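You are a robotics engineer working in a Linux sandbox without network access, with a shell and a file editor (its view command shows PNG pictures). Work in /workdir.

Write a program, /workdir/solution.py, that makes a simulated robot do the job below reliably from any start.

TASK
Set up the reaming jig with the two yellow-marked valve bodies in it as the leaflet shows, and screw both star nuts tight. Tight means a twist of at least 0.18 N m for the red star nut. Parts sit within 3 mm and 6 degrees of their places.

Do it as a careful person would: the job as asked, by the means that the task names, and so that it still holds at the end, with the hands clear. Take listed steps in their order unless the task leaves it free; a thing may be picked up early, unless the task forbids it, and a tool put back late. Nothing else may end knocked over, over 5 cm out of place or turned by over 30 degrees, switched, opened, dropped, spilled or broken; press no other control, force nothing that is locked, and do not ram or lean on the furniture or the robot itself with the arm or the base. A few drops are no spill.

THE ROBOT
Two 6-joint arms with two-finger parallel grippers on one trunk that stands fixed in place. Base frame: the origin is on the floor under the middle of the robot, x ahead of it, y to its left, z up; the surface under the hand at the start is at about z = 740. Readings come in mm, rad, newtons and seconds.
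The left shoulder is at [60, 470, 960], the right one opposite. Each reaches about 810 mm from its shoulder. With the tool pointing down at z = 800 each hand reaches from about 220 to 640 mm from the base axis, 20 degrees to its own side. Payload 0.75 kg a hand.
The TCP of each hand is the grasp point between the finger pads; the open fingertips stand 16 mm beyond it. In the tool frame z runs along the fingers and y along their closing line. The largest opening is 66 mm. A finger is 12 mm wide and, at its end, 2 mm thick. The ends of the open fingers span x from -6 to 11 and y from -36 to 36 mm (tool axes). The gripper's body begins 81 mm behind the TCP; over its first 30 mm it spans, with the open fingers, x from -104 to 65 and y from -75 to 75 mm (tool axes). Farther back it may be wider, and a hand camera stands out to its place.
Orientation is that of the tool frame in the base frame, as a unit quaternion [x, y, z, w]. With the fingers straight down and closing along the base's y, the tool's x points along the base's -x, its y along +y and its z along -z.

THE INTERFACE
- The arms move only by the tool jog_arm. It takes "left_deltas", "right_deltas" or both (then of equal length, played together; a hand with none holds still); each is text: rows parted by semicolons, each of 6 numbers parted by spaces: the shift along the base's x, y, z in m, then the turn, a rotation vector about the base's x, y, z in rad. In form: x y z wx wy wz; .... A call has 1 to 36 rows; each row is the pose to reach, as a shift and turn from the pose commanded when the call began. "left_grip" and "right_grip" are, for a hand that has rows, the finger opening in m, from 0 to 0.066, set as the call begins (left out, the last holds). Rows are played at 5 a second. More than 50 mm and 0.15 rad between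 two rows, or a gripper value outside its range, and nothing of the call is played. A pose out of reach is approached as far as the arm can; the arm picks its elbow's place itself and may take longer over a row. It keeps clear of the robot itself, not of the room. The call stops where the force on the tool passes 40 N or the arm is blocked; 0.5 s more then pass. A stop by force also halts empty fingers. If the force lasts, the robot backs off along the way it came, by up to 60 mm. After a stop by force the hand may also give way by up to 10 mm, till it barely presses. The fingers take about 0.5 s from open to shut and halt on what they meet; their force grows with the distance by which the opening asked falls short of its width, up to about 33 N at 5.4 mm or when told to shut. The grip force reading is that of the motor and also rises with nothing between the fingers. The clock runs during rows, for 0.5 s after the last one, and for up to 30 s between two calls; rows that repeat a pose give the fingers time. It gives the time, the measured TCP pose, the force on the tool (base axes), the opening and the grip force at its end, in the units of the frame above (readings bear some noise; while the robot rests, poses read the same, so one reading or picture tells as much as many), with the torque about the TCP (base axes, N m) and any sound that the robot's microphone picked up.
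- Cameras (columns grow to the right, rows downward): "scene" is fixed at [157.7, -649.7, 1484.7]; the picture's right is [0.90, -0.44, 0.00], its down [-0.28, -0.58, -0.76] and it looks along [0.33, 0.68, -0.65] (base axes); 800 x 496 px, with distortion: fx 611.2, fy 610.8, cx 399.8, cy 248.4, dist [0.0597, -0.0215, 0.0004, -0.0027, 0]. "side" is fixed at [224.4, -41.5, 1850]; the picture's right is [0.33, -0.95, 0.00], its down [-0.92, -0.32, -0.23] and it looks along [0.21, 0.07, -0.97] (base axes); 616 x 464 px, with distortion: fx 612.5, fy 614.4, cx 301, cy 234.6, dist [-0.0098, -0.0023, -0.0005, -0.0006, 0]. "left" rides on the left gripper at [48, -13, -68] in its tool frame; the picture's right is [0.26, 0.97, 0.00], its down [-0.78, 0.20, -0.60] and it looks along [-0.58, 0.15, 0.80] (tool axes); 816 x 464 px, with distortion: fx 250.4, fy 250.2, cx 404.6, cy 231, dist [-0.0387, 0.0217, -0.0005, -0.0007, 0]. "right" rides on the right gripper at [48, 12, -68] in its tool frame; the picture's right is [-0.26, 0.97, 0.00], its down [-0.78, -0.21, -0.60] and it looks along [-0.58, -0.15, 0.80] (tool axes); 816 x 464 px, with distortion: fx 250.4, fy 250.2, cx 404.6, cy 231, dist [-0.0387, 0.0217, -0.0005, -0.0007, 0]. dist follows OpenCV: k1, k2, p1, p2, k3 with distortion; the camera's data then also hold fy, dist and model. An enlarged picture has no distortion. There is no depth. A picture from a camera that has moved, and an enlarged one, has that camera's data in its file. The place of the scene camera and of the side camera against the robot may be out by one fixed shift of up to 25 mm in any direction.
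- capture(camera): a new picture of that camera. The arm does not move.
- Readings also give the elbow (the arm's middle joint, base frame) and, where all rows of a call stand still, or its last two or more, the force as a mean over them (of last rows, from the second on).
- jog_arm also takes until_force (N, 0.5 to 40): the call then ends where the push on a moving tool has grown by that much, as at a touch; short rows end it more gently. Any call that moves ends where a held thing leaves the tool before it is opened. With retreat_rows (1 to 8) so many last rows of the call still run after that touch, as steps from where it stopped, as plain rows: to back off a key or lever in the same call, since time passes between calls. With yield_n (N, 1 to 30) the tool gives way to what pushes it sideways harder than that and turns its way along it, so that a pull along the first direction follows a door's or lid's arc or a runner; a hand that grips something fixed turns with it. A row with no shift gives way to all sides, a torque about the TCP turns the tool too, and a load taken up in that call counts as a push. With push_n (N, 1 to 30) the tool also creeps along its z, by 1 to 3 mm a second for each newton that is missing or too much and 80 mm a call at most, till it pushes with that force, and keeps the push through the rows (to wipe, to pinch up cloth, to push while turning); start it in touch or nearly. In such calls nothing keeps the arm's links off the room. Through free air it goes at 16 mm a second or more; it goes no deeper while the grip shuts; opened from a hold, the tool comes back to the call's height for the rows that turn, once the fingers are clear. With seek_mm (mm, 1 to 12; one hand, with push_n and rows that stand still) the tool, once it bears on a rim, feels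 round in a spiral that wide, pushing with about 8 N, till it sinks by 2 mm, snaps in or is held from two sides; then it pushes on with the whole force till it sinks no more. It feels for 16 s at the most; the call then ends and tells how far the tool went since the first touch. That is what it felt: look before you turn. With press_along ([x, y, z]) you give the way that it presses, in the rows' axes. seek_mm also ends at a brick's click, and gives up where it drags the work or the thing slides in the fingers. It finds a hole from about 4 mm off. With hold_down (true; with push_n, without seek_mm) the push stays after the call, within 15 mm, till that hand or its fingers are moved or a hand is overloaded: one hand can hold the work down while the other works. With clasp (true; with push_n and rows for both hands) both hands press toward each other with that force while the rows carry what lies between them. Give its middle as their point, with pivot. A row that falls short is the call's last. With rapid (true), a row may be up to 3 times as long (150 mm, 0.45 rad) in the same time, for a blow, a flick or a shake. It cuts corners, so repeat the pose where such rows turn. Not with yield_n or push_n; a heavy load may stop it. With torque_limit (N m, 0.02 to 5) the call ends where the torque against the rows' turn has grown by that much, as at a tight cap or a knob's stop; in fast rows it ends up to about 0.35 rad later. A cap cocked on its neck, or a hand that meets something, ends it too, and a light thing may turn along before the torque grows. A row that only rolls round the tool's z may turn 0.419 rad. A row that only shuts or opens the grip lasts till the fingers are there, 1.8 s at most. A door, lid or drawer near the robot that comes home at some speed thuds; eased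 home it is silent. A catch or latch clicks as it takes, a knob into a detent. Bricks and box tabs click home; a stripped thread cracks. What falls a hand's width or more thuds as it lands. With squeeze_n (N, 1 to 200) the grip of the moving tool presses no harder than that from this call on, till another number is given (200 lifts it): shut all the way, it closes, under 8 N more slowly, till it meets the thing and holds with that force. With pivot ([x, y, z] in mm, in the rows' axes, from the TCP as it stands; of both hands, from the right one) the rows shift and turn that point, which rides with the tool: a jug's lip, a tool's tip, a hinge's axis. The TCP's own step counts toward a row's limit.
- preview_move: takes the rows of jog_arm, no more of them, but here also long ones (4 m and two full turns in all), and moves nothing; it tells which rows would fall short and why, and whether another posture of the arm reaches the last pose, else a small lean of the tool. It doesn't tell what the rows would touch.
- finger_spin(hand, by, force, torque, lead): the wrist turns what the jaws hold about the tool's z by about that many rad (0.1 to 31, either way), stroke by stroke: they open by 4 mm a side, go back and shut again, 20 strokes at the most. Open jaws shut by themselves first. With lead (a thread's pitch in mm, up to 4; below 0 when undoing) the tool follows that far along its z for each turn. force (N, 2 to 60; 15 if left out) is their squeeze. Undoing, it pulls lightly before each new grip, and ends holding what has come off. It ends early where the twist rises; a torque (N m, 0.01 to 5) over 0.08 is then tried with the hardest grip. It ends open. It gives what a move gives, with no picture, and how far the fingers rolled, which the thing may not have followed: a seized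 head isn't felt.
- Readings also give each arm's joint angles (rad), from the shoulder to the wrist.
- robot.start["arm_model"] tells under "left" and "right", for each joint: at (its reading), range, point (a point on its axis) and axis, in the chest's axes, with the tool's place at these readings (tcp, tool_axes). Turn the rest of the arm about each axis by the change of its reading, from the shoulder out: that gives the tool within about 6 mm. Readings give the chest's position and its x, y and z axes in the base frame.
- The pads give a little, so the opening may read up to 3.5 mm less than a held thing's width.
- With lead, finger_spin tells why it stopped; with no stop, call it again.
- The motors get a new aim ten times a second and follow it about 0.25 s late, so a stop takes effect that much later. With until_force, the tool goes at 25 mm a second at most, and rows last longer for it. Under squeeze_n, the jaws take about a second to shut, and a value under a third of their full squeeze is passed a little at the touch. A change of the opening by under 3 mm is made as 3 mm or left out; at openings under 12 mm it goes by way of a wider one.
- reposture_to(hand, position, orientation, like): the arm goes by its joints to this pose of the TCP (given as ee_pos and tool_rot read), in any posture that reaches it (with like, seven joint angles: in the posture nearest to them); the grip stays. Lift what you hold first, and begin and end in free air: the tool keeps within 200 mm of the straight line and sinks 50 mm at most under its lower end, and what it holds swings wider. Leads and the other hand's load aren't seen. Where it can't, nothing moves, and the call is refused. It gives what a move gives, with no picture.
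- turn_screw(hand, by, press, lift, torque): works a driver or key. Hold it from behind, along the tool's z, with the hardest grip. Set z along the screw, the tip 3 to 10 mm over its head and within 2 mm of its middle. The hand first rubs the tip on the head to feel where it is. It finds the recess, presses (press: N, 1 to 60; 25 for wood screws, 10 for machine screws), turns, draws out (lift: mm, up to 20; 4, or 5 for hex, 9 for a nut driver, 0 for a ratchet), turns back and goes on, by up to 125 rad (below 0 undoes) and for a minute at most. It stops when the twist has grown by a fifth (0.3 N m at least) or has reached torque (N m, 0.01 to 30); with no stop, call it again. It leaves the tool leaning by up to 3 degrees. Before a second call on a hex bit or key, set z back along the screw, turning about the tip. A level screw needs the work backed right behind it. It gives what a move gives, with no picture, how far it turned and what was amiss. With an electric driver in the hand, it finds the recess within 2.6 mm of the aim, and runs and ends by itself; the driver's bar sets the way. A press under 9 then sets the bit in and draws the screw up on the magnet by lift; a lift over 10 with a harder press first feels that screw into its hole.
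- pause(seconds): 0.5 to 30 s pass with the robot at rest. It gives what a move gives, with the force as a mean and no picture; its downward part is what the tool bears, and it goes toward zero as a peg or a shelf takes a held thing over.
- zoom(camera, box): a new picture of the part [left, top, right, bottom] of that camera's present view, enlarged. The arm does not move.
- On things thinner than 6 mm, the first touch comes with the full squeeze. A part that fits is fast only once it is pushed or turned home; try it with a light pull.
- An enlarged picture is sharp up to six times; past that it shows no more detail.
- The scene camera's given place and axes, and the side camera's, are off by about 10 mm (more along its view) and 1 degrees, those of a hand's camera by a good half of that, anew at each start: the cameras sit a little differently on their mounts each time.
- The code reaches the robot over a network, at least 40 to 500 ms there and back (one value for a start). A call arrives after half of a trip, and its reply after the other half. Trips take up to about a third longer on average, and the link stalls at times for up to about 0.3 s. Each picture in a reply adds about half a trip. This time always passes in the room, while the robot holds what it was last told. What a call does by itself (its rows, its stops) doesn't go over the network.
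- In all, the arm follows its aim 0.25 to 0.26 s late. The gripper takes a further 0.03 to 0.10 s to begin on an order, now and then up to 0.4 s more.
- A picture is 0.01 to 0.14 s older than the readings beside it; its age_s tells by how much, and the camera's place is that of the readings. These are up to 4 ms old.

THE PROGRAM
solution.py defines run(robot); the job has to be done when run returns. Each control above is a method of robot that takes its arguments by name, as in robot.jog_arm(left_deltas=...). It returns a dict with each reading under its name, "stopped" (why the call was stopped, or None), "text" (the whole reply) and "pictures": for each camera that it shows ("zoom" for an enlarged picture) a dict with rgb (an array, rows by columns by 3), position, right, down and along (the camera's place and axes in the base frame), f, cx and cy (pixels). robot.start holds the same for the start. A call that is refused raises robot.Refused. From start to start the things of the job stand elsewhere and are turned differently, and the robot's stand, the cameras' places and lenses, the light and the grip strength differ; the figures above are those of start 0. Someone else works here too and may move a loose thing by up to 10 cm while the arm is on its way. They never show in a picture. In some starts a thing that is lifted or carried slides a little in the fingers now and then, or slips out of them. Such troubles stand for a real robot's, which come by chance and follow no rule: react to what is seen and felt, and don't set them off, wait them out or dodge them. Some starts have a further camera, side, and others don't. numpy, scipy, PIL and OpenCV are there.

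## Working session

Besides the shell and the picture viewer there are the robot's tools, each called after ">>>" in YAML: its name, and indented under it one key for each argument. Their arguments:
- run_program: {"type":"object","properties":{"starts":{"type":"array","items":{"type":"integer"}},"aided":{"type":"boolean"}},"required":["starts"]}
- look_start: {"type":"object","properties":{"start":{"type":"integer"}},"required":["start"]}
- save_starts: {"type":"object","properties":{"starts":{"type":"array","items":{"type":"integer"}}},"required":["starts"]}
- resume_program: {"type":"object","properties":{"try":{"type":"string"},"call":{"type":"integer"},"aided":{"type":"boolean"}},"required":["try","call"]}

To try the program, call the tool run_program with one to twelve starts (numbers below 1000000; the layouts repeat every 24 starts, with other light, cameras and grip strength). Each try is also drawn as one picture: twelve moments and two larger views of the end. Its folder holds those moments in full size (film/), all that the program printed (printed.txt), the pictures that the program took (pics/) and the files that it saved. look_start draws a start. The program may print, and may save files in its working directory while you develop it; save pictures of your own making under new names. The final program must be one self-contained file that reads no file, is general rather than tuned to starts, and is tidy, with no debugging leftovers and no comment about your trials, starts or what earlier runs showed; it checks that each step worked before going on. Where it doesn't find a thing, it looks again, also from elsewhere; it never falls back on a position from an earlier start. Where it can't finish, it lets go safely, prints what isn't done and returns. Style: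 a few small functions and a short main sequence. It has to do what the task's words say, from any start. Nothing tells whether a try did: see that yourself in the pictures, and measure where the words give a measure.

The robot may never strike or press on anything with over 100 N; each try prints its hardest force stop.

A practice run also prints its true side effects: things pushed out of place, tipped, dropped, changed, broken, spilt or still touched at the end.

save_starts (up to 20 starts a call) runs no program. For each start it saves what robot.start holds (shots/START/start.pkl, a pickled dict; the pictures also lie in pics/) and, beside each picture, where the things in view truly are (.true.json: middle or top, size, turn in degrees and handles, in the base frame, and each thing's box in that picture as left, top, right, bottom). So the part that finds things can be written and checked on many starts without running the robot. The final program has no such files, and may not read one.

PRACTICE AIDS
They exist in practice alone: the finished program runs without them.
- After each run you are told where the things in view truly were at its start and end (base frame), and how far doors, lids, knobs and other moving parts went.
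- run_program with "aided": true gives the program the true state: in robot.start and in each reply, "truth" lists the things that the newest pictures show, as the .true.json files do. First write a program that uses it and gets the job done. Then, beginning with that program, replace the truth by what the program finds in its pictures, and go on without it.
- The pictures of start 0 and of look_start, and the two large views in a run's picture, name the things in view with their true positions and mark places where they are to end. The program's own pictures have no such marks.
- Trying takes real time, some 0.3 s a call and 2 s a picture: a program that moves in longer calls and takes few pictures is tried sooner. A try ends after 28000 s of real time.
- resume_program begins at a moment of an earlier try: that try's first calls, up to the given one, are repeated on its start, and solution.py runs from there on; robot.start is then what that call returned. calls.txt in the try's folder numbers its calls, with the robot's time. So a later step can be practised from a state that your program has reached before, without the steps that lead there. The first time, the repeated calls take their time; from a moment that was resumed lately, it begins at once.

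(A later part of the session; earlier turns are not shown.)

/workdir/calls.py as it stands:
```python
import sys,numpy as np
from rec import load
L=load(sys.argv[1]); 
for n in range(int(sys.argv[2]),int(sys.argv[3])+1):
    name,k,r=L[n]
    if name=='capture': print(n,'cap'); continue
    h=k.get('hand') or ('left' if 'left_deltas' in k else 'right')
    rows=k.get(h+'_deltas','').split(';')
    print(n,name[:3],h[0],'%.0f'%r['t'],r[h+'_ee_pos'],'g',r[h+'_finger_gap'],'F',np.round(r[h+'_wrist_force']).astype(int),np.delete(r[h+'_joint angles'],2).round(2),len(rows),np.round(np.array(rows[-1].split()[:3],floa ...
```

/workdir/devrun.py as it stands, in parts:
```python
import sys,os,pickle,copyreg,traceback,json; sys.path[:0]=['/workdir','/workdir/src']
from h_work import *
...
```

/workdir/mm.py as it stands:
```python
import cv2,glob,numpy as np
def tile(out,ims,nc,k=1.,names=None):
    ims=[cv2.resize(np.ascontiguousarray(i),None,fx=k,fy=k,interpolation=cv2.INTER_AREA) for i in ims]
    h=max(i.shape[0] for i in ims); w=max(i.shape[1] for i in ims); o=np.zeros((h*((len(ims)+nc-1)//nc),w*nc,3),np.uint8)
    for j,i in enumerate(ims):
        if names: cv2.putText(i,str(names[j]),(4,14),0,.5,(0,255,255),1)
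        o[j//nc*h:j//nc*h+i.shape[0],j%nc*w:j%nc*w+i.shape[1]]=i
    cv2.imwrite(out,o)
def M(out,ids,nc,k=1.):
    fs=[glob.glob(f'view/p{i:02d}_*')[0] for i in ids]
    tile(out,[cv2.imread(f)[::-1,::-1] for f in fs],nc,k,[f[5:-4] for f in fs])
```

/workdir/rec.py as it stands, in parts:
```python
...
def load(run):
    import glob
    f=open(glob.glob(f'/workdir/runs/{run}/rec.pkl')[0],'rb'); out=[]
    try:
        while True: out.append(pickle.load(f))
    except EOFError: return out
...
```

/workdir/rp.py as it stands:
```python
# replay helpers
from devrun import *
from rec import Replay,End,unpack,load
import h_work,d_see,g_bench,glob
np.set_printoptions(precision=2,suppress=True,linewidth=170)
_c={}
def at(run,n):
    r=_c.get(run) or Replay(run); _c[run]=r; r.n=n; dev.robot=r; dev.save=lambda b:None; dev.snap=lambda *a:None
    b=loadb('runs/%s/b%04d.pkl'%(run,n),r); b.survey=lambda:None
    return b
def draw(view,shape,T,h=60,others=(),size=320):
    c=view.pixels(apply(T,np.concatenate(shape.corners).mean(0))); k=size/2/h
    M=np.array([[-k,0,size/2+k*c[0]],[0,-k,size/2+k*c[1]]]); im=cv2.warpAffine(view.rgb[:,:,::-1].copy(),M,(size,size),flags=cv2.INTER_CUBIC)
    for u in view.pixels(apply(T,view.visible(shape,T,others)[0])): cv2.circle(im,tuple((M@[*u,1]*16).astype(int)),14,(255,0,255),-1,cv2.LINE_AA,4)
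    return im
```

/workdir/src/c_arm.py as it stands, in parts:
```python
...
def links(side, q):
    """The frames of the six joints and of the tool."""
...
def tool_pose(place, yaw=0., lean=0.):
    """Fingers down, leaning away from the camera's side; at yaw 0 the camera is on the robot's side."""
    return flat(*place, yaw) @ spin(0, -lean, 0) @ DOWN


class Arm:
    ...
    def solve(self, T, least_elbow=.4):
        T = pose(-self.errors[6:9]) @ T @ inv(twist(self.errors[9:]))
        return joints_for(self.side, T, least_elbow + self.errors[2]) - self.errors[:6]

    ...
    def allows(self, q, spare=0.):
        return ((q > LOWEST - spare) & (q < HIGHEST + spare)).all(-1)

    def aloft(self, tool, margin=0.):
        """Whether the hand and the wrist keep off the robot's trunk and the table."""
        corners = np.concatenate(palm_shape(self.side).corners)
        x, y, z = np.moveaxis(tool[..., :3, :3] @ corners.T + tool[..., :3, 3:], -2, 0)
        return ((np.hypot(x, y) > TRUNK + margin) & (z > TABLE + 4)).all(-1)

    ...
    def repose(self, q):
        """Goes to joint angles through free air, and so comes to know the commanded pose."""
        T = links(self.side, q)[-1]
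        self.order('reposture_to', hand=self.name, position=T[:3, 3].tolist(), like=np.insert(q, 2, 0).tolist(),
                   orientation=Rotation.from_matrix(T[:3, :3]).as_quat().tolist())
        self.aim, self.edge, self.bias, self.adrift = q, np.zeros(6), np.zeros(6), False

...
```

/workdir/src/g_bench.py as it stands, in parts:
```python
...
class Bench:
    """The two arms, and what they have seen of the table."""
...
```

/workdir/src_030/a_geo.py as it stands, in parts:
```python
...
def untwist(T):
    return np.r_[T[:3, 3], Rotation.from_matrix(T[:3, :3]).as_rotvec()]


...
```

```bash
cd /workdir; python lg.py 031 | cut -c1-420
```

```text
== 031_start2 9 moves
72 vee [-77 10] l14 c5.3 t45: !76 vee block lies otherwise
76 vee [-77 10] l14 c5.9 t45: !79 arm fell short
79 vee [-77 10] l14 c5.9 t45: !79 robot refused: it found no way there; nothing moved
79 vee [-77 10] l14 c5.9 t45: !79 robot refused: it found no way there; nothing moved
79 vee [-77 10] l14 c5.9 t45: !79 robot refused: it found no way there; nothing moved
79 vee [-77 10] l14 c5.9 t45: !79 robot refused: it found no way there; nothing moved
79 vee [-77 10] l14 c5.9 t45: !79 robot refused: it found no way there; nothing moved !79 FAILED robot refused: it found no way there; nothing moved end 190s
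== 031_start3 25 moves
229 wash relay l24 c8.2 t37: !238 ease H.96(0.0,0.9,p0.5) L5[-1.0 2.4 0.0]
250 body [-50 10] r27 c3.5 t30: !257 gone valve bod !257 valve body has gone
326 plat [0 10] r40 c1.2 t23: !330 bridge plate lies otherwise
507 screw l t0 r220 sunk 6.70 0 S.85 [-1.1 -0.6 -0.3] 1.85
569 screw r t0 r220 sunk 8.32 2 S.81 [-0.3 0.6 -0.9] 0.82
690 screw l t0 r220 sunk 7.67 2 S.84 [-0.6 -0.5 -0.0] 3.49 DONE end 1489s
== 031_start5 25 moves
32 vee relay l14 c7.5 t8: !39 stopped in row 4 (left hand): held thing left tool; commande !39 lost <326.7 128.4 760.6 y112.8 t0.6> !50 examined 2 0.89 <323.2 127.4 737.8 y112.0 t0.2> [-0.0 0.0 1.
257 pill relay l12 c3.2 t0: !268 stopped in row 6 (left hand): held thing left tool; commande !268 lost <546.2 248.9 787.2 y79.2 t0.8>
414 plat [0 10] r40 c1.4 t30: !418 bridge plate does not show !435 examined 2 0.65 <372.6 -107.6 737.5 y88.0 t0.3> [-0.0 0.0 1.
435 plat [0 10] r40 c1.5 t30: !438 bridge plate does not show !448 examined 2 0.54 <372.2 -111.6 736.8 y88.0 t0.8> [0.0 0.0 1.0 !458 examined 2 0.58 <372.1 -107.4 736.5 y88.2 t0.7> [0.0 0.0 1.0 !468 examined 2 0.73 <374.0 -77.8 737.8 y88.1 t0.3> [-0.0 -0.0 1.
468 plat [0 10] r40 c1.5 t30: !471 bridge plate does not show !481 examined 2 0.59 <372.2 -110.7 736.7 y88.0 t0.9> [0.0 0.0 1.0 !494 examined 2 0.73 <373.8 -78.3 738.0 y88.0 t0.2> [-0.0 -0.0 1.
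494 plat [0 10] r40 c1.5 t30: !497 bridge plate does not show !507 examined 2 0.59 <372.1 -110.8 736.7 y87.9 t1.1> [0.0 0.0 1.0 !521 examined 2 0.73 <373.4 -78.1 738.0 y88.0 t0.3> [-0.0 -0.0 1.
521 plat [0 10] r40 c1.5 t30: !524 bridge plate does not show !534 examined 2 0.60 <372.2 -109.1 737.5 y88.1 t0.5> [0.0 0.0 1.0 !548 examined 2 0.73 <373.6 -77.9 737.9 y88.1 t0.3> [-0.0 -0.0 1.
548 plat [0 10] r40 c1.5 t30: !551 bridge plate does not show !561 examined 2 0.58 <372.0 -111.3 736.7 y88.1 t0.6> [0.0 0.0 1.0 !575 examined 2 0.73 <373.6 -78.0 738.0 y88.1 t0.3> [-0.0 -0.0 1.
575 plat [0 10] r40 c1.5 t30: !578 bridge plate does not show !578 FAILED bridge plate does not show !588 examined 2 0.59 <372.1 -109.5 736.5 y88.1 t0.8> [0.0 0.0 1.0 !602 examined 2 0.72 <373.8 -78.1 737.9 y88.1 t0.3> [-0.0 -0.0 1. end 1438s
== 031_start6 27 moves
32 vee [77 10] l30 c5.9 t37: H.90(-0.3,-0.4,p0.2) L10[-1.0 0.9 -6.2] H.87(-0.0,-0.0,p0.4) L8[0.2 1.6 0.8] S.95 [-0.1 -0.5 -1.0] 0.31
84 vee [50 -17] l14 c2.3 t23: !88 vee block lies otherwise
220 pill [-132 10] l12 c0.2 t8: !230 ease H.78(0.2,2.6,p-1.7) L12[-1.7 3.4 -0.9] S.94 [0.2 -0.4 -0.3] 0.17
346 bush [50 10] r30 c1.4 t30: !351 gone guide bus !351 guide bush has gone
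543 screw l t0 r220 sunk 6.70 0 S.82 [0.2 0.8 -0.8] 0.41
600 screw r t23 r100 sunk 9.90 0 S.94 [1.3 -1.1 0.7] 0.68 !841 star nut is not tight
841 screw r t23 r100 sunk 9.90 0 S.90 [1.3 -1.2 -0.3] 0.34 !847 star nut is not tight
847 screw r t23 r100 sunk 9.90 0 S.93 [1.2 -1.1 0.5] 0.74 !852 star nut is not tight !852 FAILED star nut is not tight end 1780s
== 031_start7 25 moves
48 vee [-77 10] r30 c1.2 t23: H.82(0.8,-0.7,p1.0) L8[-1.8 -1.1 -4.9] H.86(-0.4,0.4,p-1.1) L9[-0.6 -1.2 0.6] S.85 [-0.4 -0.6 -1.1] 0.46
545 screw r t23 r100 sunk 6.70 0 S.96 [-1.1 0.4 -0.4] 0.27
665 screw r t0 r220 sunk 8.32 2 S.90 [-0.7 1.1 -0.7] 0.52
790 screw r t23 r100 sunk 7.71 2 S.93 [-1.5 -0.5 -0.5] 0.88 DONE end 1824s
== 031_start8 35 moves
32 vee [77 10] l14 c5.9 t45: !45 gone guide bus H.90(0.1,-1.1,p-1.1) L11[-0.5 0.3 -4.2] H.93(-0.2,0.4,p1.5) L5[-0.2 -0.0 0.0] S.94 [-0.3 0.1 -1.2] 0.91
329 plat [0 10] l40 c1.7 t30: H.90(0.9,-1.8,p0.4) L13[-0.6 -0.5 0.2] S.97 [0.0 0.1 -0.7] 0.21 !362 hole <565.5 130.1 825.0 y-90.0 t0.0> 0.35 296.81 !362 hole <565.4 30.1 825.0 y-90.0 t0.0> 0.11 304.04
367 bush [50 10] r30 c3.8 t45: !374 stopped in row 4 (right hand): held thing left tool; command !374 lost <459.9 -280.5 761.5 y0.0 t0.4> !388 examined 3 0.75 <473.0 -269.7 752.5 y85.4 t89.9> [-1.0 0.0 0
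475 wash [-102 10] l24 c0.1 t8: !488 stopped in row 6 (left hand): held thing left tool; commande !488 lost <436.5 34.4 808.9 y27.1 t0.6> !502 examined 3 0.95 <421.8 54.2 739.9 y0.0 t0.0> [0.0 -0.0 1.0]
594 nut [-102 10] l35 c0.0 t8: !607 stopped in row 8 (left hand): held thing left tool; commande !607 lost <470.3 60.7 832.2 y31.8 t0.4> !621 examined 3 0.87 <445.5 33.8 739.8 y130.9 t1.6> [0.0 -0.0 1.0
621 nut [102 10] r35 c1.9 t37: !633 stopped in row 8 (right hand): held thing left tool; command !633 lost <456.5 -184.3 790.6 y41.0 t16.6> !647 examined 3 0.85 <489.2 -213.0 757.0 y0.0 t0.1> [0.0 0.0 -1.0
671 nut relay r35 c19.2 t45: !677 gone star nut  !677 star nut has gone
697 nut [-102 10] l35 c0.0 t8: H.62(-0.4,0.3,p0.1) L7[-0.2 0.6 2.3] S.59 [-1.9 1.5 -5.0] 0.46 S.58 [-1.5 1.7 -4.6] 1.19 !723 star nut is not in its seat S.69 [-0.8 -0.8 -15.6] 0.34 S.76 [-0.9 -0.6 -15.4] 0.60
729 nut [-102 10] l35 c0.0 t8: H.64(-1.8,-7.2,p0.8) L8[0.3 0.4 0.3] S.33 [-2.6 0.4 -4.4] 5.22 S.62 [-0.7 0.7 -6.9] 0.59 !751 star nut is not in its seat S.71 [-0.8 -0.2 -15.6] 0.50 S.74 [-0.9 -0.1 -15.7] 0.96
757 nut [-102 10] l35 c0.0 t8: H.67(-1.2,-7.6,p0.1) L8[-1.3 1.2 0.2] S.34 [0.4 -1.2 -3.3] 1.97 S.60 [-0.4 0.5 -7.3] 1.11 !781 star nut is not in its seat
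781 nut [-102 10] l35 c0.0 t8: H.68(-1.8,-6.0,p-0.7) L8[0.4 0.4 3.0] S.61 [-0.5 1.3 -7.4] 1.57 S.59 [-0.6 2.1 -5.7] 0.97 !804 star nut is not in its seat S.60 [-0.6 2.0 -6.1] 2.11 S.74 [-0.7 0.9 -15.0] 1.07
810 nut [-102 10] l35 c0.0 t8: H.62(-3.0,-6.8,p-1.3) L11[-0.3 1.0 2.5] S.60 [-0.3 1.0 -7.3] 1.38 S.60 [-0.2 0.5 -7.0] 3.37 !835 star nut is not in its seat
835 nut [-102 10] l35 c0.1 t8: H.69(-0.9,1.8,p3.1) L8[0.5 -0.0 4.0] S.62 [-0.1 2.1 -6.0] 3.06 S.58 [-0.1 1.7 -5.8] 0.88 !858 star nut is not in its seat !858 FAILED star nut is not in its seat end 1858s
```

```bash
cd /workdir; awk '$1>=70' runs/031_start2/log.txt | cut -c1-200 | head -12; python calls.py 031_start2 72 84; python - <<'E'
from rec import load
L=load('031_start2'); print(L[79][2]['text'][:600]); print(L[79][1])
E
```

```text
  72   152    cal 0.82 [-0.1 0.0 -0.4] [-0.0 0.0 0.2] 1.36
  72   152   seat 0.96 [-0.1 -0.1 -0.5] 0.32
  72   152 MOVE vee block <349.3 217.6 739.0 y52.3 t0.1> [-77.0 10.0] <532.0 139.1 753.0 y-0.4 t0.0> left 14 5.31 <342.2 208.4 762.9 y52.4 t45.0> <520.4 139.2 776.9 y-0.4 t45.0>
  76   163    cal 0.87 [-0.9 0.7 -0.7] [-0.1 0.1 0.0] 2.84
  76   163   locate <349.3 217.6 739.0 y52.3 t0.1> <336.8 202.0 739.3 y51.7 t0.2> 0.96
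  76   163 TROUBLE the vee block lies otherwise
  76   163 MOVE vee block <372.8 399.2 738.2 y11.7 t0.2> [-77.0 10.0] <532.0 139.1 753.0 y-0.4 t0.0> left 14 5.96 <361.4 396.8 762.1 y11.7 t45.1> <520.4 139.2 776.9 y-0.4 t45.0>
  79   172 TROUBLE the arm fell short
  79   172 MOVE vee block <372.8 399.2 738.2 y11.7 t0.2> [-77.0 10.0] <532.0 139.1 753.0 y-0.4 t0.0> left 14 5.96 <361.4 396.8 762.1 y11.7 t45.1> <520.4 139.2 776.9 y-0.4 t45.0>
  79   172 TROUBLE the robot refused: it found no way there; nothing moved
  79   172 MOVE vee block <372.8 399.2 738.2 y11.7 t0.2> [-77.0 10.0] <532.0 139.1 753.0 y-0.4 t0.0> left 14 5.96 <361.4 396.8 762.1 y11.7 t45.1> <520.4 139.2 776.9 y-0.4 t45.0>
  79   172 TROUBLE the robot refused: it found no way there; nothing moved
72 cap
73 jog l 156 [510.9, -26.4, 821.7] g 37.4 F [ 1 -1 -3] [ 0.68  1.05  0.81  0.71  0.9  -1.29] 3 [-0.2  0.8 26.2] 
74 jog l 161 [327.0, 177.5, 838.0] g 44.5 F [ 1 -4 -4] [ 1.17  0.58  1.73 -0.76  1.34 -0.72] 23 [-187.   205.8   -6.1] 
75 jog l 163 [326.8, 177.0, 799.8] g 44.5 F [-2  3  2] [ 1.17  0.67  1.73 -0.77  1.28 -0.66] 5 [  1.9  -0.3 -46.2] 
76 cap
77 jog l 166 [327.5, 177.7, 837.9] g 44.5 F [ 2 -4 -4] [ 1.17  0.58  1.73 -0.75  1.34 -0.71] 3 [-1.1  2.5 46.8] 
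78 jog l 170 [339.2, 366.2, 834.2] g 44.5 F [ 0 -3 -3] [ 0.74  0.08  2.72 -1.91  0.64 -0.47] 19 [ 10.2 190.2 -11.3] 
79 jog l 172 [339.1, 366.3, 834.2] g 44.5 F [ 1 -3 -2] [ 0.74  0.08  2.72 -1.91  0.64 -0.47] 4 [  0.9  -2.5 -42.1] 
80 jog l 177 [338.5, 367.3, 857.3] g 44.5 F [-1  0 -3] [ 0.74 -0.04  2.71 -1.74  0.61 -0.68] 2 [ 2.3 -1.1 25.1] 
81 rep l 178 [339.5, 366.2, 858.3] g 44.5 F [1 0 0] [ 0.74 -0.04  2.71 -1.75  0.61 -0.67] 1 [] 
82 jog l 185 [276.3, 472.0, 1019.2] g 44.5 F [ 3 -1  2] [ 0.05 -0.47  2.16 -0.07  1.45  0.04] 29 [-64.5 105.7 161.9] 
83 jog l 186 [276.0, 471.8, 1018.8] g 44.5 F [3 0 2] [ 0.05 -0.47  2.16 -0.06  1.45  0.04] 3 [ 0.  -1.2  0. ] 
84 rep r 187 [288.3, -480.6, 1019.1] g 65.9 F [-2  1 -1] [-0.04 -0.43  2.13 -0.    1.44 -0.04] 1 [] 
t: 171.5
left_ee_pos: [339.1, 366.3, 834.2]
left_tool_rot: [0.917, 0.06, 0.394, -0.032]
left_wrist_force: [1.1, -3.1, -2.2]
left_wrist_torque: [0.05, -0.09, 0.1]
left_finger_gap: 44.5
left_grasp_force: 0.1
left_joint angles: [0.744, 0.08, 0.0, 2.717, -1.913, 0.642, -0.468]
left_elbow: [121.9, 413.0, 1254.0]
left hand out of reach, approached as far as the arm can: row 1 (row 1: the arm would meet the robot's body; short by 24.0 mm and 0.017 rad)
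right_ee_pos: [288.2, -480.8, 1019.3]
right_tool_rot: [0.001, 1.0, -0.001, 0.003]
right_wrist_force: [0.7, -0.1, 0.5]
right_wrist_torque: [-0.01, -0.0
{'left_deltas': '-0.000904 0.000579 -0.023276 0.005403 0.009519 0.001666; 0.000874 -0.002484 -0.042054 -0.004899 0.008080 0.000078; 0.000874 -0.002484 -0.042054 -0.004899 0.008080 0.000078; 0.000874 -0.002484 -0.042054 -0.004899 0.008080 0.000078'}
```

```bash
cd /workdir; awk '$1>=400 && $1<=470' runs/031_start5/log.txt | grep -v settle| cut -c1-170 | head -40; ls runs/031_start5 | grep 's04[1-6]' | tr '\n' ' '; cat tl.py
```

```text
 402   907    cal 0.74 [0.3 -0.2 -0.3] [-0.4 -0.2 0.0] 7.06
 402   907   in hand 0.77 [0.5 0.0 -0.3] [0.7 -0.5 0.8] 26.80
 411   920   lower [1.3 0.9 -18.5] [1.7 -1.1 -10.0] [0.5 -1.5 -8.5] [1.8 2.1 -2.5] [0.8 0.9 -1.9] [0.8 0.9 -0.9] [-0.5 0.5 -0.0] [-0.5 0.5 -0.0] [-0.5 -0.1 -0.1] [-0.7 -0
 414   925    cal 0.77 [0.7 -0.7 -0.0] [-0.4 -0.1 0.2] 7.22
 414   925   seat 0.82 [-0.1 0.3 0.1] 0.20
 414   925 MOVE bridge plate <385.7 -117.5 739.4 y89.6 t0.3> [0.0 10.0] <511.7 -43.3 824.0 y-91.8 t0.0> right 40 1.42 <385.7 -126.9 756.1 y89.4 t29.8> <511.4 -52.8 840.7 
 418   937    cal 0.98 [-0.7 -0.5 -1.2] [-0.1 -0.0 0.1] 3.64
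 418   937   locate <385.7 -117.5 739.4 y89.6 t0.3> <385.3 -117.5 740.4 y89.0 t0.4> 0.04
 418   937 TROUBLE the bridge plate does not show
 422   946    cal 0.74 [-0.2 -0.3 -0.0] [-0.0 0.1 0.0] 1.00
 425   951    cal 0.74 [-1.4 -1.1 0.4] [0.0 0.1 0.2] 3.87
 429   958    cal 0.73 [0.0 -0.4 -0.1] [-0.0 0.0 0.1] 0.64
 432   964    cal 0.81 [-1.1 -1.0 0.1] [-0.0 0.2 0.1] 3.33
 435   970    cal 0.69 [-0.1 -0.6 -0.7] [-0.0 0.0 0.2] 2.38
 435   970 NOTE examined 2 0.65 <372.6 -107.6 737.5 y88.0 t0.3> [-0.0 0.0 1.0] 
 435   970 MOVE bridge plate <372.6 -107.6 737.5 y88.0 t0.3> [0.0 10.0] <511.7 -43.3 824.0 y-91.8 t0.0> right 40 1.50 <372.4 -117.0 754.2 y87.9 t30.0> <511.4 -52.8 840.7 
 438   987    cal 1.00 [-0.9 -0.4 -1.2] [-0.2 -0.0 0.1] 3.95
 438   987   locate <372.6 -107.6 737.5 y88.0 t0.3> <373.1 -108.4 738.3 y87.8 t0.3> 0.38
 438   987 TROUBLE the bridge plate does not show
 442   997    cal 0.74 [-0.3 -0.0 0.6] [-0.0 0.1 -0.0] 0.92
 445  1002    cal 0.79 [-1.3 -1.3 0.5] [0.0 0.1 0.2] 4.74
 448  1007    cal 0.67 [-0.0 -0.4 -0.2] [-0.1 0.1 0.1] 1.62
 448  1007 NOTE examined 2 0.54 <372.2 -111.6 736.8 y88.0 t0.8> [0.0 0.0 1.0] 
 452  1023    cal 0.75 [-0.0 0.1 0.3] [0.0 0.1 0.0] 0.32
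 455  1030    cal 0.81 [-0.9 -0.8 0.3] [-0.0 0.2 0.1] 2.33
 458  1035    cal 0.71 [0.0 -0.2 -0.1] [-0.0 0.1 0.1] 1.47
 458  1035 NOTE examined 2 0.58 <372.1 -107.4 736.5 y88.2 t0.7> [0.0 0.0 1.0] 
 462  1051    cal 0.77 [-0.5 0.1 0.3] [0.0 -0.0 0.1] 1.06
 465  1057    cal 0.77 [-0.7 -0.4 -0.2] [-0.1 0.2 0.1] 1.92
 468  1062    cal 0.85 [0.1 -0.2 -0.1] [-0.0 0.1 -0.0] 0.33
 468  1062 NOTE examined 2 0.73 <374.0 -77.8 737.8 y88.1 t0.3> [-0.0 -0.0 1.0] 
 468  1062 MOVE bridge plate <374.0 -77.8 737.8 y88.1 t0.3> [0.0 10.0] <511.7 -43.3 824.0 y-91.8 t0.0> right 40 1.53 <373.6 -87.2 754.5 y88.2 t29.8> <511.4 -52.8 840.7 y8
s0414_seat.jpg s0418_locate.jpg s0422_search.jpg s0425_examine.jpg s0429_search.jpg s0432_examine.jpg s0435_examine.jpg s0435_found.jpg s0438_locate.jpg s0442_search.jpg s0445_examine.jpg s0448_examine.jpg s0452_search.jpg s0455_examine.jpg s0458_examine.jpg s0462_search.jpg s0465_examine.jpg s0468_examine.jpg s0468_found.jpg import sys,glob,cv2
from mm import tile
# tl.py run nc scale crop(0/1) ids...
run,nc,k,crop=sys.argv[1],int(sys.argv[2]),float(sys.argv[3]),int(sys.argv[4])
fs=[f for i in sys.argv[5:] for f in sorted(glob.glob('/workdir/runs/%s/s%04d_*.jpg'%(run,int(i))))]
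ims=[cv2.imread(f) for f in fs]
if crop: ims=[i[150:464,200:620] for i in ims]
tile('/workdir/view/a.png',ims,nc,k,[f.split('/')[-1][1:-4] for f in fs])
```

```bash
cd /workdir; awk '$1>=500' runs/031_start6/log.txt | grep -v settle| cut -c1-130 | head -70
```

```text
 502   947   gripped 32.80 35 [0.9 -1.2 1.6]
 506   954    cal 0.89 [-0.1 0.0 0.1] [0.4 -0.1 -0.1] 6.90
 506   954   in hand 0.89 [-0.3 0.4 -0.6] [-0.3 -0.7 0.0] 32.80
 514   965   lower [0.3 0.7 -22.7] [-0.3 -0.6 -15.8] [-3.0 1.3 -12.2] [-1.5 1.4 -13.3] [-0.6 -0.5 -11.3] [-0.0 -0.5 -5.1] [-0.5 0.
 517   968    cal 0.90 [0.1 0.1 0.4] [0.4 -0.1 0.0] 7.62
 517   968   seat 0.91 [-0.0 -0.0 -1.2] 0.56
 517   968 MOVE star nut <356.3 -269.4 739.2 y0.0 t0.0> [102.0 10.0] <510.2 -61.4 850.9 y-90.3 t0.0> right 35 0.88 <362.8 -264.4 7
 522   984    cal 0.69 [0.6 0.2 -1.5] [-0.0 -0.1 -0.0] 2.01
 522   984   locate <356.3 -269.4 739.2 y0.0 t0.0> <357.9 -270.0 738.6 y0.0 t0.2> 0.94
 527   992   gripped 32.30 35 [-1.1 0.1 -0.1]
 531  1000    cal 0.98 [0.8 -0.1 -0.9] [0.3 -0.3 -0.1] 8.48
 531  1000   in hand 0.96 [0.1 -0.3 0.1] [-0.6 1.2 -0.2] 32.30
 540  1011   lower [0.5 -0.4 -22.8] [1.0 0.1 -14.3] [-1.7 -0.0 -11.0] [1.3 1.5 -9.4] [0.4 -0.4 -10.6] [0.4 -0.4 -6.2] [-0.3 -1.1 -
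 543  1015    cal 0.98 [0.3 -0.4 -0.1] [0.4 -0.1 -0.0] 8.69
 543  1015   seat 0.92 [1.0 0.2 -2.3] 1.89
 543  1015 NOTE screw left 0.00 220.00 0.00
 549  1035    cal 0.94 [-0.0 -0.4 1.2] [0.5 -0.2 -0.1] 17.53
 552  1047   stroke 0.76 <-0.6 -0.9 -1.5 y-99.5 t0.3> 0.08 32.50
 557  1066   stroke 1.53 <-0.7 -0.9 -1.0 y-99.9 t0.1> 0.02 31.70
 562  1086   stroke 2.29 <-0.9 -1.9 -2.8 y-100.0 t0.3> 0.02 32.30
 568  1107   stroke 3.06 <-0.7 -1.4 -3.7 y-99.8 t0.1> 0.01 32.50
 574  1127   stroke 3.82 <-0.8 -1.6 -4.7 y-99.4 t0.3> 0.04 31.70
 580  1148   stroke 4.58 <-0.8 -2.1 -5.6 y-99.9 t0.3> 0.02 32.50
 585  1167   stroke 5.35 <-0.7 -1.7 -6.1 y-99.4 t0.3> -0.02 32.30
 590  1187   stroke 6.11 <-0.8 -0.5 -5.7 y-99.9 t0.1> 0.05 31.70
 596  1206   stroke 6.70 <-0.6 -0.8 -7.6 y-49.2 t0.2> 0.08 32.30
 598  1214 NOTE sunk 6.70 0
 600  1216    cal 0.96 [0.4 -0.5 1.3] [0.5 -0.2 -0.2] 16.35
 600  1216   seat 0.82 [0.2 0.8 -0.8] 0.41
 600  1216 NOTE screw right 23.00 100.00 0.00
 606  1236    cal 0.94 [-0.6 -0.3 0.3] [0.4 0.1 0.1] 9.51
 609  1244   stroke 0.35 <-2.0 -1.5 -0.7 y80.1 t0.2> -0.03 31.90
 614  1258   stroke 0.69 <-1.8 -1.7 -0.4 y80.0 t0.2> -0.07 32.10
 619  1272   stroke 1.04 <-1.7 -0.8 -0.2 y80.0 t0.5> -0.07 32.50
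 625  1288   stroke 1.39 <-2.0 -1.9 -1.2 y80.0 t0.2> -0.09 31.90
 630  1302   stroke 1.74 <-1.8 -0.8 -1.5 y79.8 t0.5> -0.05 32.30
 635  1316   stroke 2.08 <-1.9 -1.0 -1.3 y80.2 t0.3> -0.06 32.50
 640  1330   stroke 2.43 <-2.0 -1.4 -1.8 y79.9 t0.4> -0.10 31.70
 648  1348   stroke 2.78 <-1.4 0.9 0.7 y80.0 t0.5> -0.06 32.50
 656  1365   stroke 3.13 <-1.6 0.4 1.4 y80.0 t0.4> 0.01 32.10
 661  1379   stroke 3.47 <-1.9 -1.1 -2.7 y79.6 t0.4> -0.06 32.10
 667  1394   stroke 3.82 <-1.8 -0.8 -2.7 y80.0 t0.4> -0.02 32.50
 672  1408   stroke 4.17 <-1.9 -0.8 -3.9 y79.8 t0.3> -0.05 31.90
 677  1423   stroke 4.51 <-1.8 -1.2 -4.3 y80.0 t0.2> -0.07 32.30
 683  1438   stroke 4.86 <-1.8 -1.0 -4.0 y79.9 t0.3> -0.04 32.50
 688  1452   stroke 5.21 <-1.7 -0.1 -4.4 y79.6 t0.5> -0.13 31.70
 693  1466   stroke 5.56 <-1.8 -0.4 -5.0 y80.0 t0.4> -0.08 32.50
 698  1480   stroke 5.90 <-1.7 -1.1 -5.0 y79.7 t0.3> -0.07 32.10
 709  1501   stroke 6.25 <-1.7 -0.8 -6.0 y79.8 t0.2> -0.14 32.10
 720  1523   stroke 6.60 <-1.8 -0.7 -6.7 y79.8 t0.1> -0.10 32.50
 731  1545   stroke 6.94 <-1.7 0.1 -6.0 y79.6 t0.4> -0.07 31.70
 743  1568   stroke 7.29 <-1.7 -0.6 -6.9 y79.9 t0.1> -0.04 32.50
 754  1589   stroke 7.64 <-1.6 -0.2 -6.5 y80.6 t0.3> 0.05 32.30
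 765  1611   stroke 7.99 <-1.6 -0.9 -7.2 y81.0 t0.5> 0.14 31.70
 776  1632   stroke 8.33 <-1.4 1.4 -7.3 y80.6 t0.2> 0.06 31.90
 788  1654   stroke 8.68 <-1.4 0.6 -7.2 y80.3 t0.1> 0.05 31.90
 799  1675   stroke 9.03 <-1.7 -0.3 -7.7 y80.4 t0.1> 0.04 31.90
 813  1701   stroke 9.38 <-1.6 0.1 -10.3 y80.3 t0.5> 0.07 31.90
 827  1726   stroke 9.72 <-0.7 3.4 -7.6 y80.8 t0.4> 0.11 31.70
 837  1744   stroke 9.90 <-1.5 -0.2 -7.2 y131.0 t1.0> 0.24 32.30
 839  1748 NOTE sunk 9.90 0
 841  1750    cal 0.90 [-0.4 -0.6 0.5] [0.4 -0.0 0.1] 13.19
 841  1750   seat 0.94 [1.3 -1.1 0.7] 0.68
 841  1750 TROUBLE the star nut is not tight
 841  1750 NOTE screw right 23.00 100.00 9.90
 845  1755    cal 0.94 [-0.3 -0.8 0.8] [0.4 -0.0 0.2] 14.63
 845  1755 NOTE sunk 9.90 0
 847  1758    cal 0.94 [-0.1 -0.7 0.1] [0.3 -0.0 0.2] 9.06
 847  1758   seat 0.90 [1.3 -1.2 -0.3] 0.34
 847  1758 TROUBLE the star nut is not tight
```

```bash
cd /workdir; cat > tq.py <<'E'
import sys
from rp import *
L=load(sys.argv[1]); h=sys.argv[2]; out=[]
for n in range(int(sys.argv[3]),int(sys.argv[4])+1):
    name,k,r=L[n]
    if name!='jog_arm' or h+'_deltas' not in k: continue
    R=Rotation.from_quat(r[h+'_tool_rot']).as_matrix(); tq=np.array(r[h+'_wrist_torque'])
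    if k.get(h+'_grip')==0: out.append('\n%d:'%n)
    if r[h+'_finger_gap']<40: out.append('%.2f/%.2f(g%.1f)'%(-R[:,2]@tq,tq[2],r[h+'_finger_gap']))
print(' '.join(out)); print(L[int(sys.argv[3])][2].get(h+'_grasp_force'))
E
python tq.py 031_start6 right 732 837;  python tq.py 031_start7 right 760 843; python tq.py 031_start3 right 640 690; python tq.py 031_start3 left 690 740; python tl.py 031_start5 3 0.62 0 418 422 435 438 468 471
```

```text
736: -0.01/0.04(g32.5) -0.02/0.06(g32.5) -0.02/0.02(g32.5) -0.02/0.03(g32.5) -0.07/-0.03(g32.5) -0.07/0.04(g32.5) -0.04/0.07(g32.5) -0.03/0.06(g32.5) 
747: 0.02/-0.10(g32.3) -0.02/0.11(g32.3) -0.02/0.07(g32.3) -0.00/0.04(g32.3) -0.00/0.03(g32.3) -0.05/0.07(g32.3) -0.01/0.08(g32.3) 0.06/0.08(g32.3) 
758: 0.07/-0.08(g31.9) 0.03/0.14(g31.9) 0.03/0.11(g31.9) 0.03/0.15(g31.9) 0.07/0.16(g31.7) 0.08/0.18(g31.7) 0.08/0.20(g31.7) 0.15/0.25(g31.7) 
769: 0.01/0.01(g32.3) 0.10/0.23(g31.7) 0.17/0.25(g31.7) 0.21/0.25(g31.7) 0.32/0.41(g31.7) 0.29/0.37(g31.9) 0.20/0.28(g32.8) 0.06/0.21(g31.9) 
781: 0.05/0.02(g32.5) 0.26/0.39(g31.9) 0.24/0.30(g32.5) 0.26/0.33(g31.9) 0.23/0.29(g32.8) 0.23/0.39(g31.9) 0.21/0.29(g32.8) 0.05/0.21(g31.9) 
792: -0.02/-0.03(g32.5) 0.24/0.28(g31.7) 0.17/0.26(g32.8) 0.31/0.41(g31.9) 0.19/0.19(g32.5) 0.24/0.36(g31.7) 0.17/0.22(g32.8) 0.05/0.21(g31.9) 
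806: 0.00/0.05(g32.5) 0.28/0.39(g31.7) 0.17/0.16(g32.5) 0.24/0.32(g31.9) 0.18/0.25(g32.8) 0.26/0.36(g31.9) 0.18/0.26(g32.8) 0.07/0.13(g31.9) 
820: -0.02/0.03(g32.5) 0.28/0.41(g31.9) 0.12/0.14(g32.5) 0.24/0.32(g31.9) 0.16/0.17(g32.5) 0.27/0.39(g31.7) 0.23/0.28(g32.8) 0.11/0.19(g31.7) 
833: -0.02/0.02(g32.5) 0.27/0.39(g31.9) 0.19/0.21(g32.5) 0.27/0.35(g31.9) 0.24/0.31(g32.3)
0.0
0.05/0.05(g31.7) 0.07/0.07(g31.7) 0.06/0.06(g31.7) 
766: -0.00/0.00(g32.3) 0.05/0.05(g32.3) 0.04/0.04(g32.3) 0.09/0.09(g32.3) 0.12/0.12(g32.3) 0.19/0.19(g32.3) 0.10/0.10(g32.0) 0.20/0.20(g31.7) 0.23/0.23(g31.7) 0.22/0.22(g31.7) 0.28/0.28(g31.7) 0.30/0.30(g31.7) 0.39/0.39(g31.7) 
785: 0.04/0.04(g32.0) 0.38/0.38(g32.0) 
799: 0.02/-0.01(g31.7) 0.05/0.11(g31.7) 0.06/0.10(g31.7) 0.03/0.05(g31.7) 0.07/0.06(g31.7) 0.10/0.04(g31.7) 0.08/0.08(g31.7) 0.16/0.13(g31.7) 
813: -0.03/0.02(g32.3) 0.05/0.10(g31.7) 0.11/0.13(g31.7) 0.11/0.14(g31.7) 0.08/0.16(g31.7) 0.05/0.13(g31.7) 0.16/0.25(g31.7) 0.18/0.23(g31.7) 
824: 0.06/-0.04(g32.3) 0.08/0.24(g31.7) 0.12/0.21(g31.7) 0.34/0.43(g31.7) 
832: -0.03/-0.02(g32.3) 0.30/0.43(g31.7) 0.08/0.19(g32.7) 0.33/0.46(g31.7)
24.0
0.03/0.04(g32.5) 0.04/0.05(g32.5) 0.01/0.00(g32.5) 0.03/0.04(g32.3) 0.04/0.03(g32.3) 
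650: -0.00/0.01(g31.7) 0.03/0.04(g31.7) 0.06/0.06(g31.7) 0.04/0.04(g31.7) 0.00/0.00(g31.7) 0.03/0.02(g31.7) 0.05/0.05(g31.7) 0.04/0.05(g31.7) 0.05/0.07(g31.7) 0.08/0.06(g31.7) 0.05/0.06(g31.7) 0.05/0.04(g31.7) 0.03/0.01(g31.7) 0.02/0.01(g31.7) -0.01/0.00(g31.7) 0.08/0.08(g31.7) 
669: -0.01/-0.02(g32.3) 0.04/0.05(g32.3) 0.07/0.07(g32.3) 0.08/0.07(g32.3) 0.12/0.12(g32.2) 0.16/0.16(g31.7) 0.14/0.14(g31.7) 0.14/0.13(g31.7) 0.17/0.17(g31.7) 0.27/0.26(g31.7) 0.30/0.28(g31.7) 0.31/0.31(g31.7) 0.37/0.37(g31.7) 
685: 0.07/0.07(g31.8) 0.40/0.41(g31.8)
25.7

701: 0.02/0.01(g32.3) 0.11/0.11(g32.3) 0.05/0.06(g32.3) 0.10/0.10(g32.3) 0.11/0.11(g32.3) 0.10/0.10(g32.3) 0.14/0.15(g32.3) 0.14/0.15(g32.3) 0.18/0.19(g31.8) 0.17/0.16(g31.8) 0.12/0.12(g31.8) 0.17/0.16(g31.8) 0.19/0.18(g31.7) 0.17/0.17(g31.7) 0.21/0.22(g31.7) 0.18/0.18(g31.7) 
721: 0.02/0.02(g32.3) 0.22/0.22(g31.8) 0.26/0.27(g31.7) 0.36/0.36(g32.3) 
731: -0.00/-0.01(g31.7) 0.46/0.46(g32.3)
None
```

View /workdir/view/a.png

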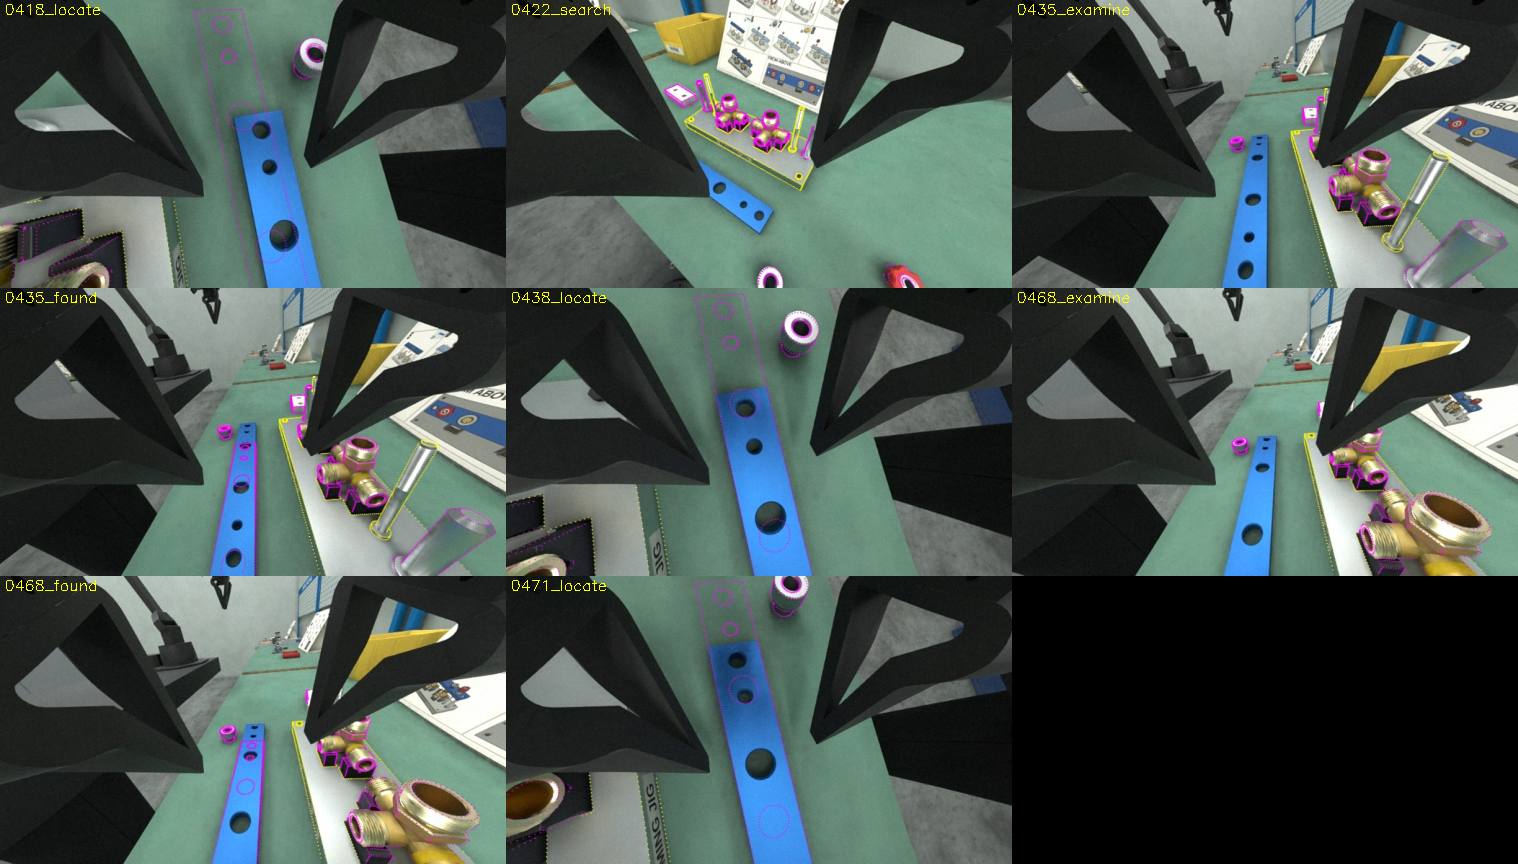

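```bash
cd /workdir; awk '$1>=633 && $1<=730' runs/031_start8/log.txt | grep -v "settle\| cal "| cut -c1-200 | head -30; ls runs/031_start8 | grep 's0\(6[4-9]\|7[0-2]\)' | tr '\n' ' '; python crop.py 2>&1 | head -3; cat crop.py; python tl.py 031_start8 4 0.9 1 644 647 677 704 711 721 723
```

```text
 633  1392 TROUBLE stopped in row 8 (right hand): the held thing left the tool; the commanded pose is now the measured one
 633  1392 NOTE lost <456.5 -184.3 790.6 y41.0 t16.6>
 647  1417 NOTE examined 3 0.85 <489.2 -213.0 757.0 y0.0 t0.1> [0.0 0.0 -1.0] 
 647  1417 MOVE star nut <445.5 33.8 739.8 y130.9 t1.6> [102.0 10.0] <565.4 -21.9 850.9 y-90.0 t0.0> left 35 2.03 <446.4 43.7 762.4 y-93.7 t35.5> <560.1 -12.7 873.1 y-60.0 t37.0>
 653  1448   locate <445.5 33.8 739.8 y130.9 t1.6> <444.6 34.7 738.3 y130.9 t1.6> 0.88
 657  1456   gripped 31.80 35 [-0.7 0.4 -1.0]
 661  1463   in hand 0.97 [-0.1 0.3 0.2] [0.2 1.7 0.1] 31.80
 668  1474   lower [0.0 1.0 -21.5] [0.4 0.3 -14.2] [-2.3 1.1 -13.6] [1.2 -1.0 -9.4] [-0.3 0.5 -10.1] [0.6 -0.1 -4.4] [1.1 0.5 -0.9] [1.3 0.9 1.6]
 671  1479   seat 0.92 [0.7 0.9 -1.6] 1.31
 671  1479 MOVE star nut <489.2 -213.0 757.0 y0.0 t0.1> relay <380.0 -89.9 756.4 y90.0 t90.0> right 35 19.22 <489.2 -219.7 758.7 y-89.9 t44.9> <380.0 -91.6 763.2 y90.0 t45.0>
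 677  1500   gone star nut <489.2 -213.0 757.0 y0.0 t0.1>
 677  1500 TROUBLE the star nut has gone
 681  1508   new star nut <556.4 -268.8 738.3 y0.0 t0.0> 761.28 []
 681  1508 MOVE star nut <556.4 -268.8 738.3 y0.0 t0.0> relay <380.0 0.0 740.0 y0.0 t0.0> right 35 2.96 <556.1 -269.0 764.5 y-142.5 t16.0> <379.8 -0.3 766.2 y-120.0 t16.0>
 684  1514   locate <556.4 -268.8 738.3 y0.0 t0.0> <559.3 -268.4 740.0 y-0.0 t0.1> 0.64
 687  1520   gripped 32.00 35 [-0.3 0.8 0.5]
 691  1529   in hand 0.65 [0.1 0.1 3.3] [-0.1 1.5 0.0] 31.60
 695  1536   lower [0.0 -1.3 -11.6] [0.4 1.3 -4.1] [-0.8 0.1 -2.0] [-0.9 -0.4 -1.6] [-1.5 -2.0 -1.4]
 697  1540 MOVE star nut <381.5 2.0 741.4 y22.8 t0.5> [-102.0 10.0] <565.5 182.1 850.9 y-90.0 t0.0> left 35 0.08 <382.3 0.7 766.9 y127.8 t8.0> <566.9 181.4 876.4 y150.0 t8.0>
 704  1564   locate <381.5 2.0 741.4 y22.8 t0.5> <382.3 0.6 740.8 y22.8 t0.5> 0.58
 708  1572   gripped 32.20 35 [0.4 0.6 1.0]
 712  1581   in hand 0.62 [-0.4 0.1 0.3] [-0.2 0.1 0.0] 32.20
 718  1592   lower [1.4 0.3 -17.9] [-0.3 -1.1 -10.4] [0.5 0.3 -8.4] [0.4 0.6 -6.2] [0.2 0.4 -3.2] [-0.3 0.4 -1.8] [-0.2 0.6 2.3]
 721  1596   seat 0.59 [-1.9 1.5 -5.0] 0.46
 723  1601   seat 0.58 [-1.5 1.7 -4.6] 1.19
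 723  1601 TROUBLE the star nut is not in its seat
 727  1606   seat 0.69 [-0.8 -0.8 -15.6] 0.34
 729  1612   seat 0.76 [-0.9 -0.6 -15.4] 0.60
 729  1612 MOVE star nut <565.2 181.2 835.5 y45.2 t0.6> [-102.0 10.0] <565.5 182.1 850.9 y-90.0 t0.0> left 35 0.08 <566.5 179.9 861.0 y135.2 t7.4> <566.9 181.4 876.4 y150.0 t8.0>
s0641_examine.jpg s0644_examine.jpg s0647_examine.jpg s0647_found.jpg s0653_locate.jpg s0661_above.jpg s0671_seat.jpg s0681_search.jpg s0684_locate.jpg s0691_above.jpg s0704_locate.jpg s0712_above.jpg s0721_seat.jpg s0723_seat.jpg s0727_seat.jpg s0729_seat.jpg Traceback (most recent call last):
  File "/workdir/crop.py", line 14, in <module>
    tile('/workdir/view/a.png',ims,int(sys.argv[2]),1.,names)
# crop.py run id:x,y ... raw crops (picture rotated as in snaps) beside the snap
import sys,glob,cv2,numpy as np
from rec import load,unpack
from mm import tile
ims=[];names=[];cache={}
for a in sys.argv[3:]:
    run,n,*xy=a.split(':'); n=int(n)
    if run not in cache: cache[run]=load(run)
    raw=list(unpack(cache[run][n][2])['pictures'].values())[0]['rgb'][::-1,::-1,::-1]
    snap=cv2.imread(sorted(glob.glob('runs/%s/s%04d_*'%(run,n)))[-1])
    h=int(sys.argv[1]); x,y=map(int,xy[0].split(',')) if xy else (410,290)
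    x,y=min(max(x,h),816-h),min(max(y,h),464-h)
    for im in (raw,snap): ims.append(cv2.resize(np.ascontiguousarray(im[y-h:y+h,x-h:x+h]),(320,320),interpolation=cv2.INTER_CUBIC)); names.append(str(n))
tile('/workdir/view/a.png',ims,int(sys.argv[2]),1.,names)
```

View /workdir/view/a.png

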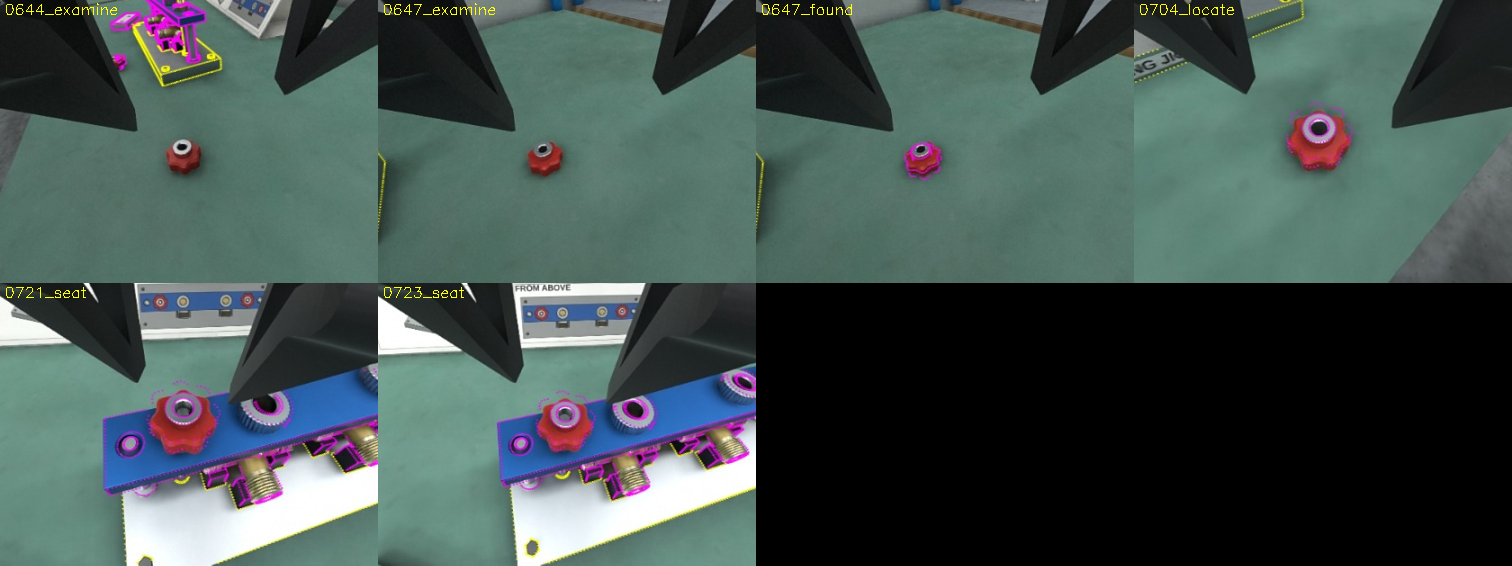

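```bash
cd /workdir; cat > solution.py <<'E'
import sys; sys.path[:0]=['/workdir','/workdir/src']
from devrun import *
def run(robot):
    bench=Bench(robot); arm=bench.arms[0]; out=[]
    for a in bench.arms: a.repose(a.solve(a.parking))
    rng=np.random.default_rng(0); start=links(1,arm.aim)[-1]
    while len(out)<450:
        T=tool_pose((rng.uniform(200,430),rng.uniform(-50,650),rng.uniform(755,900)),rng.uniform(-PI,PI),rng.uniform(-50,50)*DEG)
        q=arm.solve(T)
        if not(arm.allows(q,.1) and arm.aloft(T,-20)): continue
        w=links(1,q)[4][:3,3]
        if w[0]>330 or (w[0]>250 and rng.random()<.7): continue
        qs=[arm.aim+(q-arm.aim)*k/3 for k in (1,2,3)]
        rows=[]
        for x in qs:
            P=links(1,x)[-1]; rows.append(' '.join('%.6f'%v for v in np.r_[(P[:3,3]-start[:3,3])/1000,untwist(P@inv(start))[3:]]))
        try: text=robot.preview_move(left_deltas='; '.join(rows))['text']
        except robot.Refused as e: text='REF '+str(e)
        out.append((q,T,text))
    pickle.dump(out,open('prev.pkl','wb'))
E
```

```text
(no output)
```

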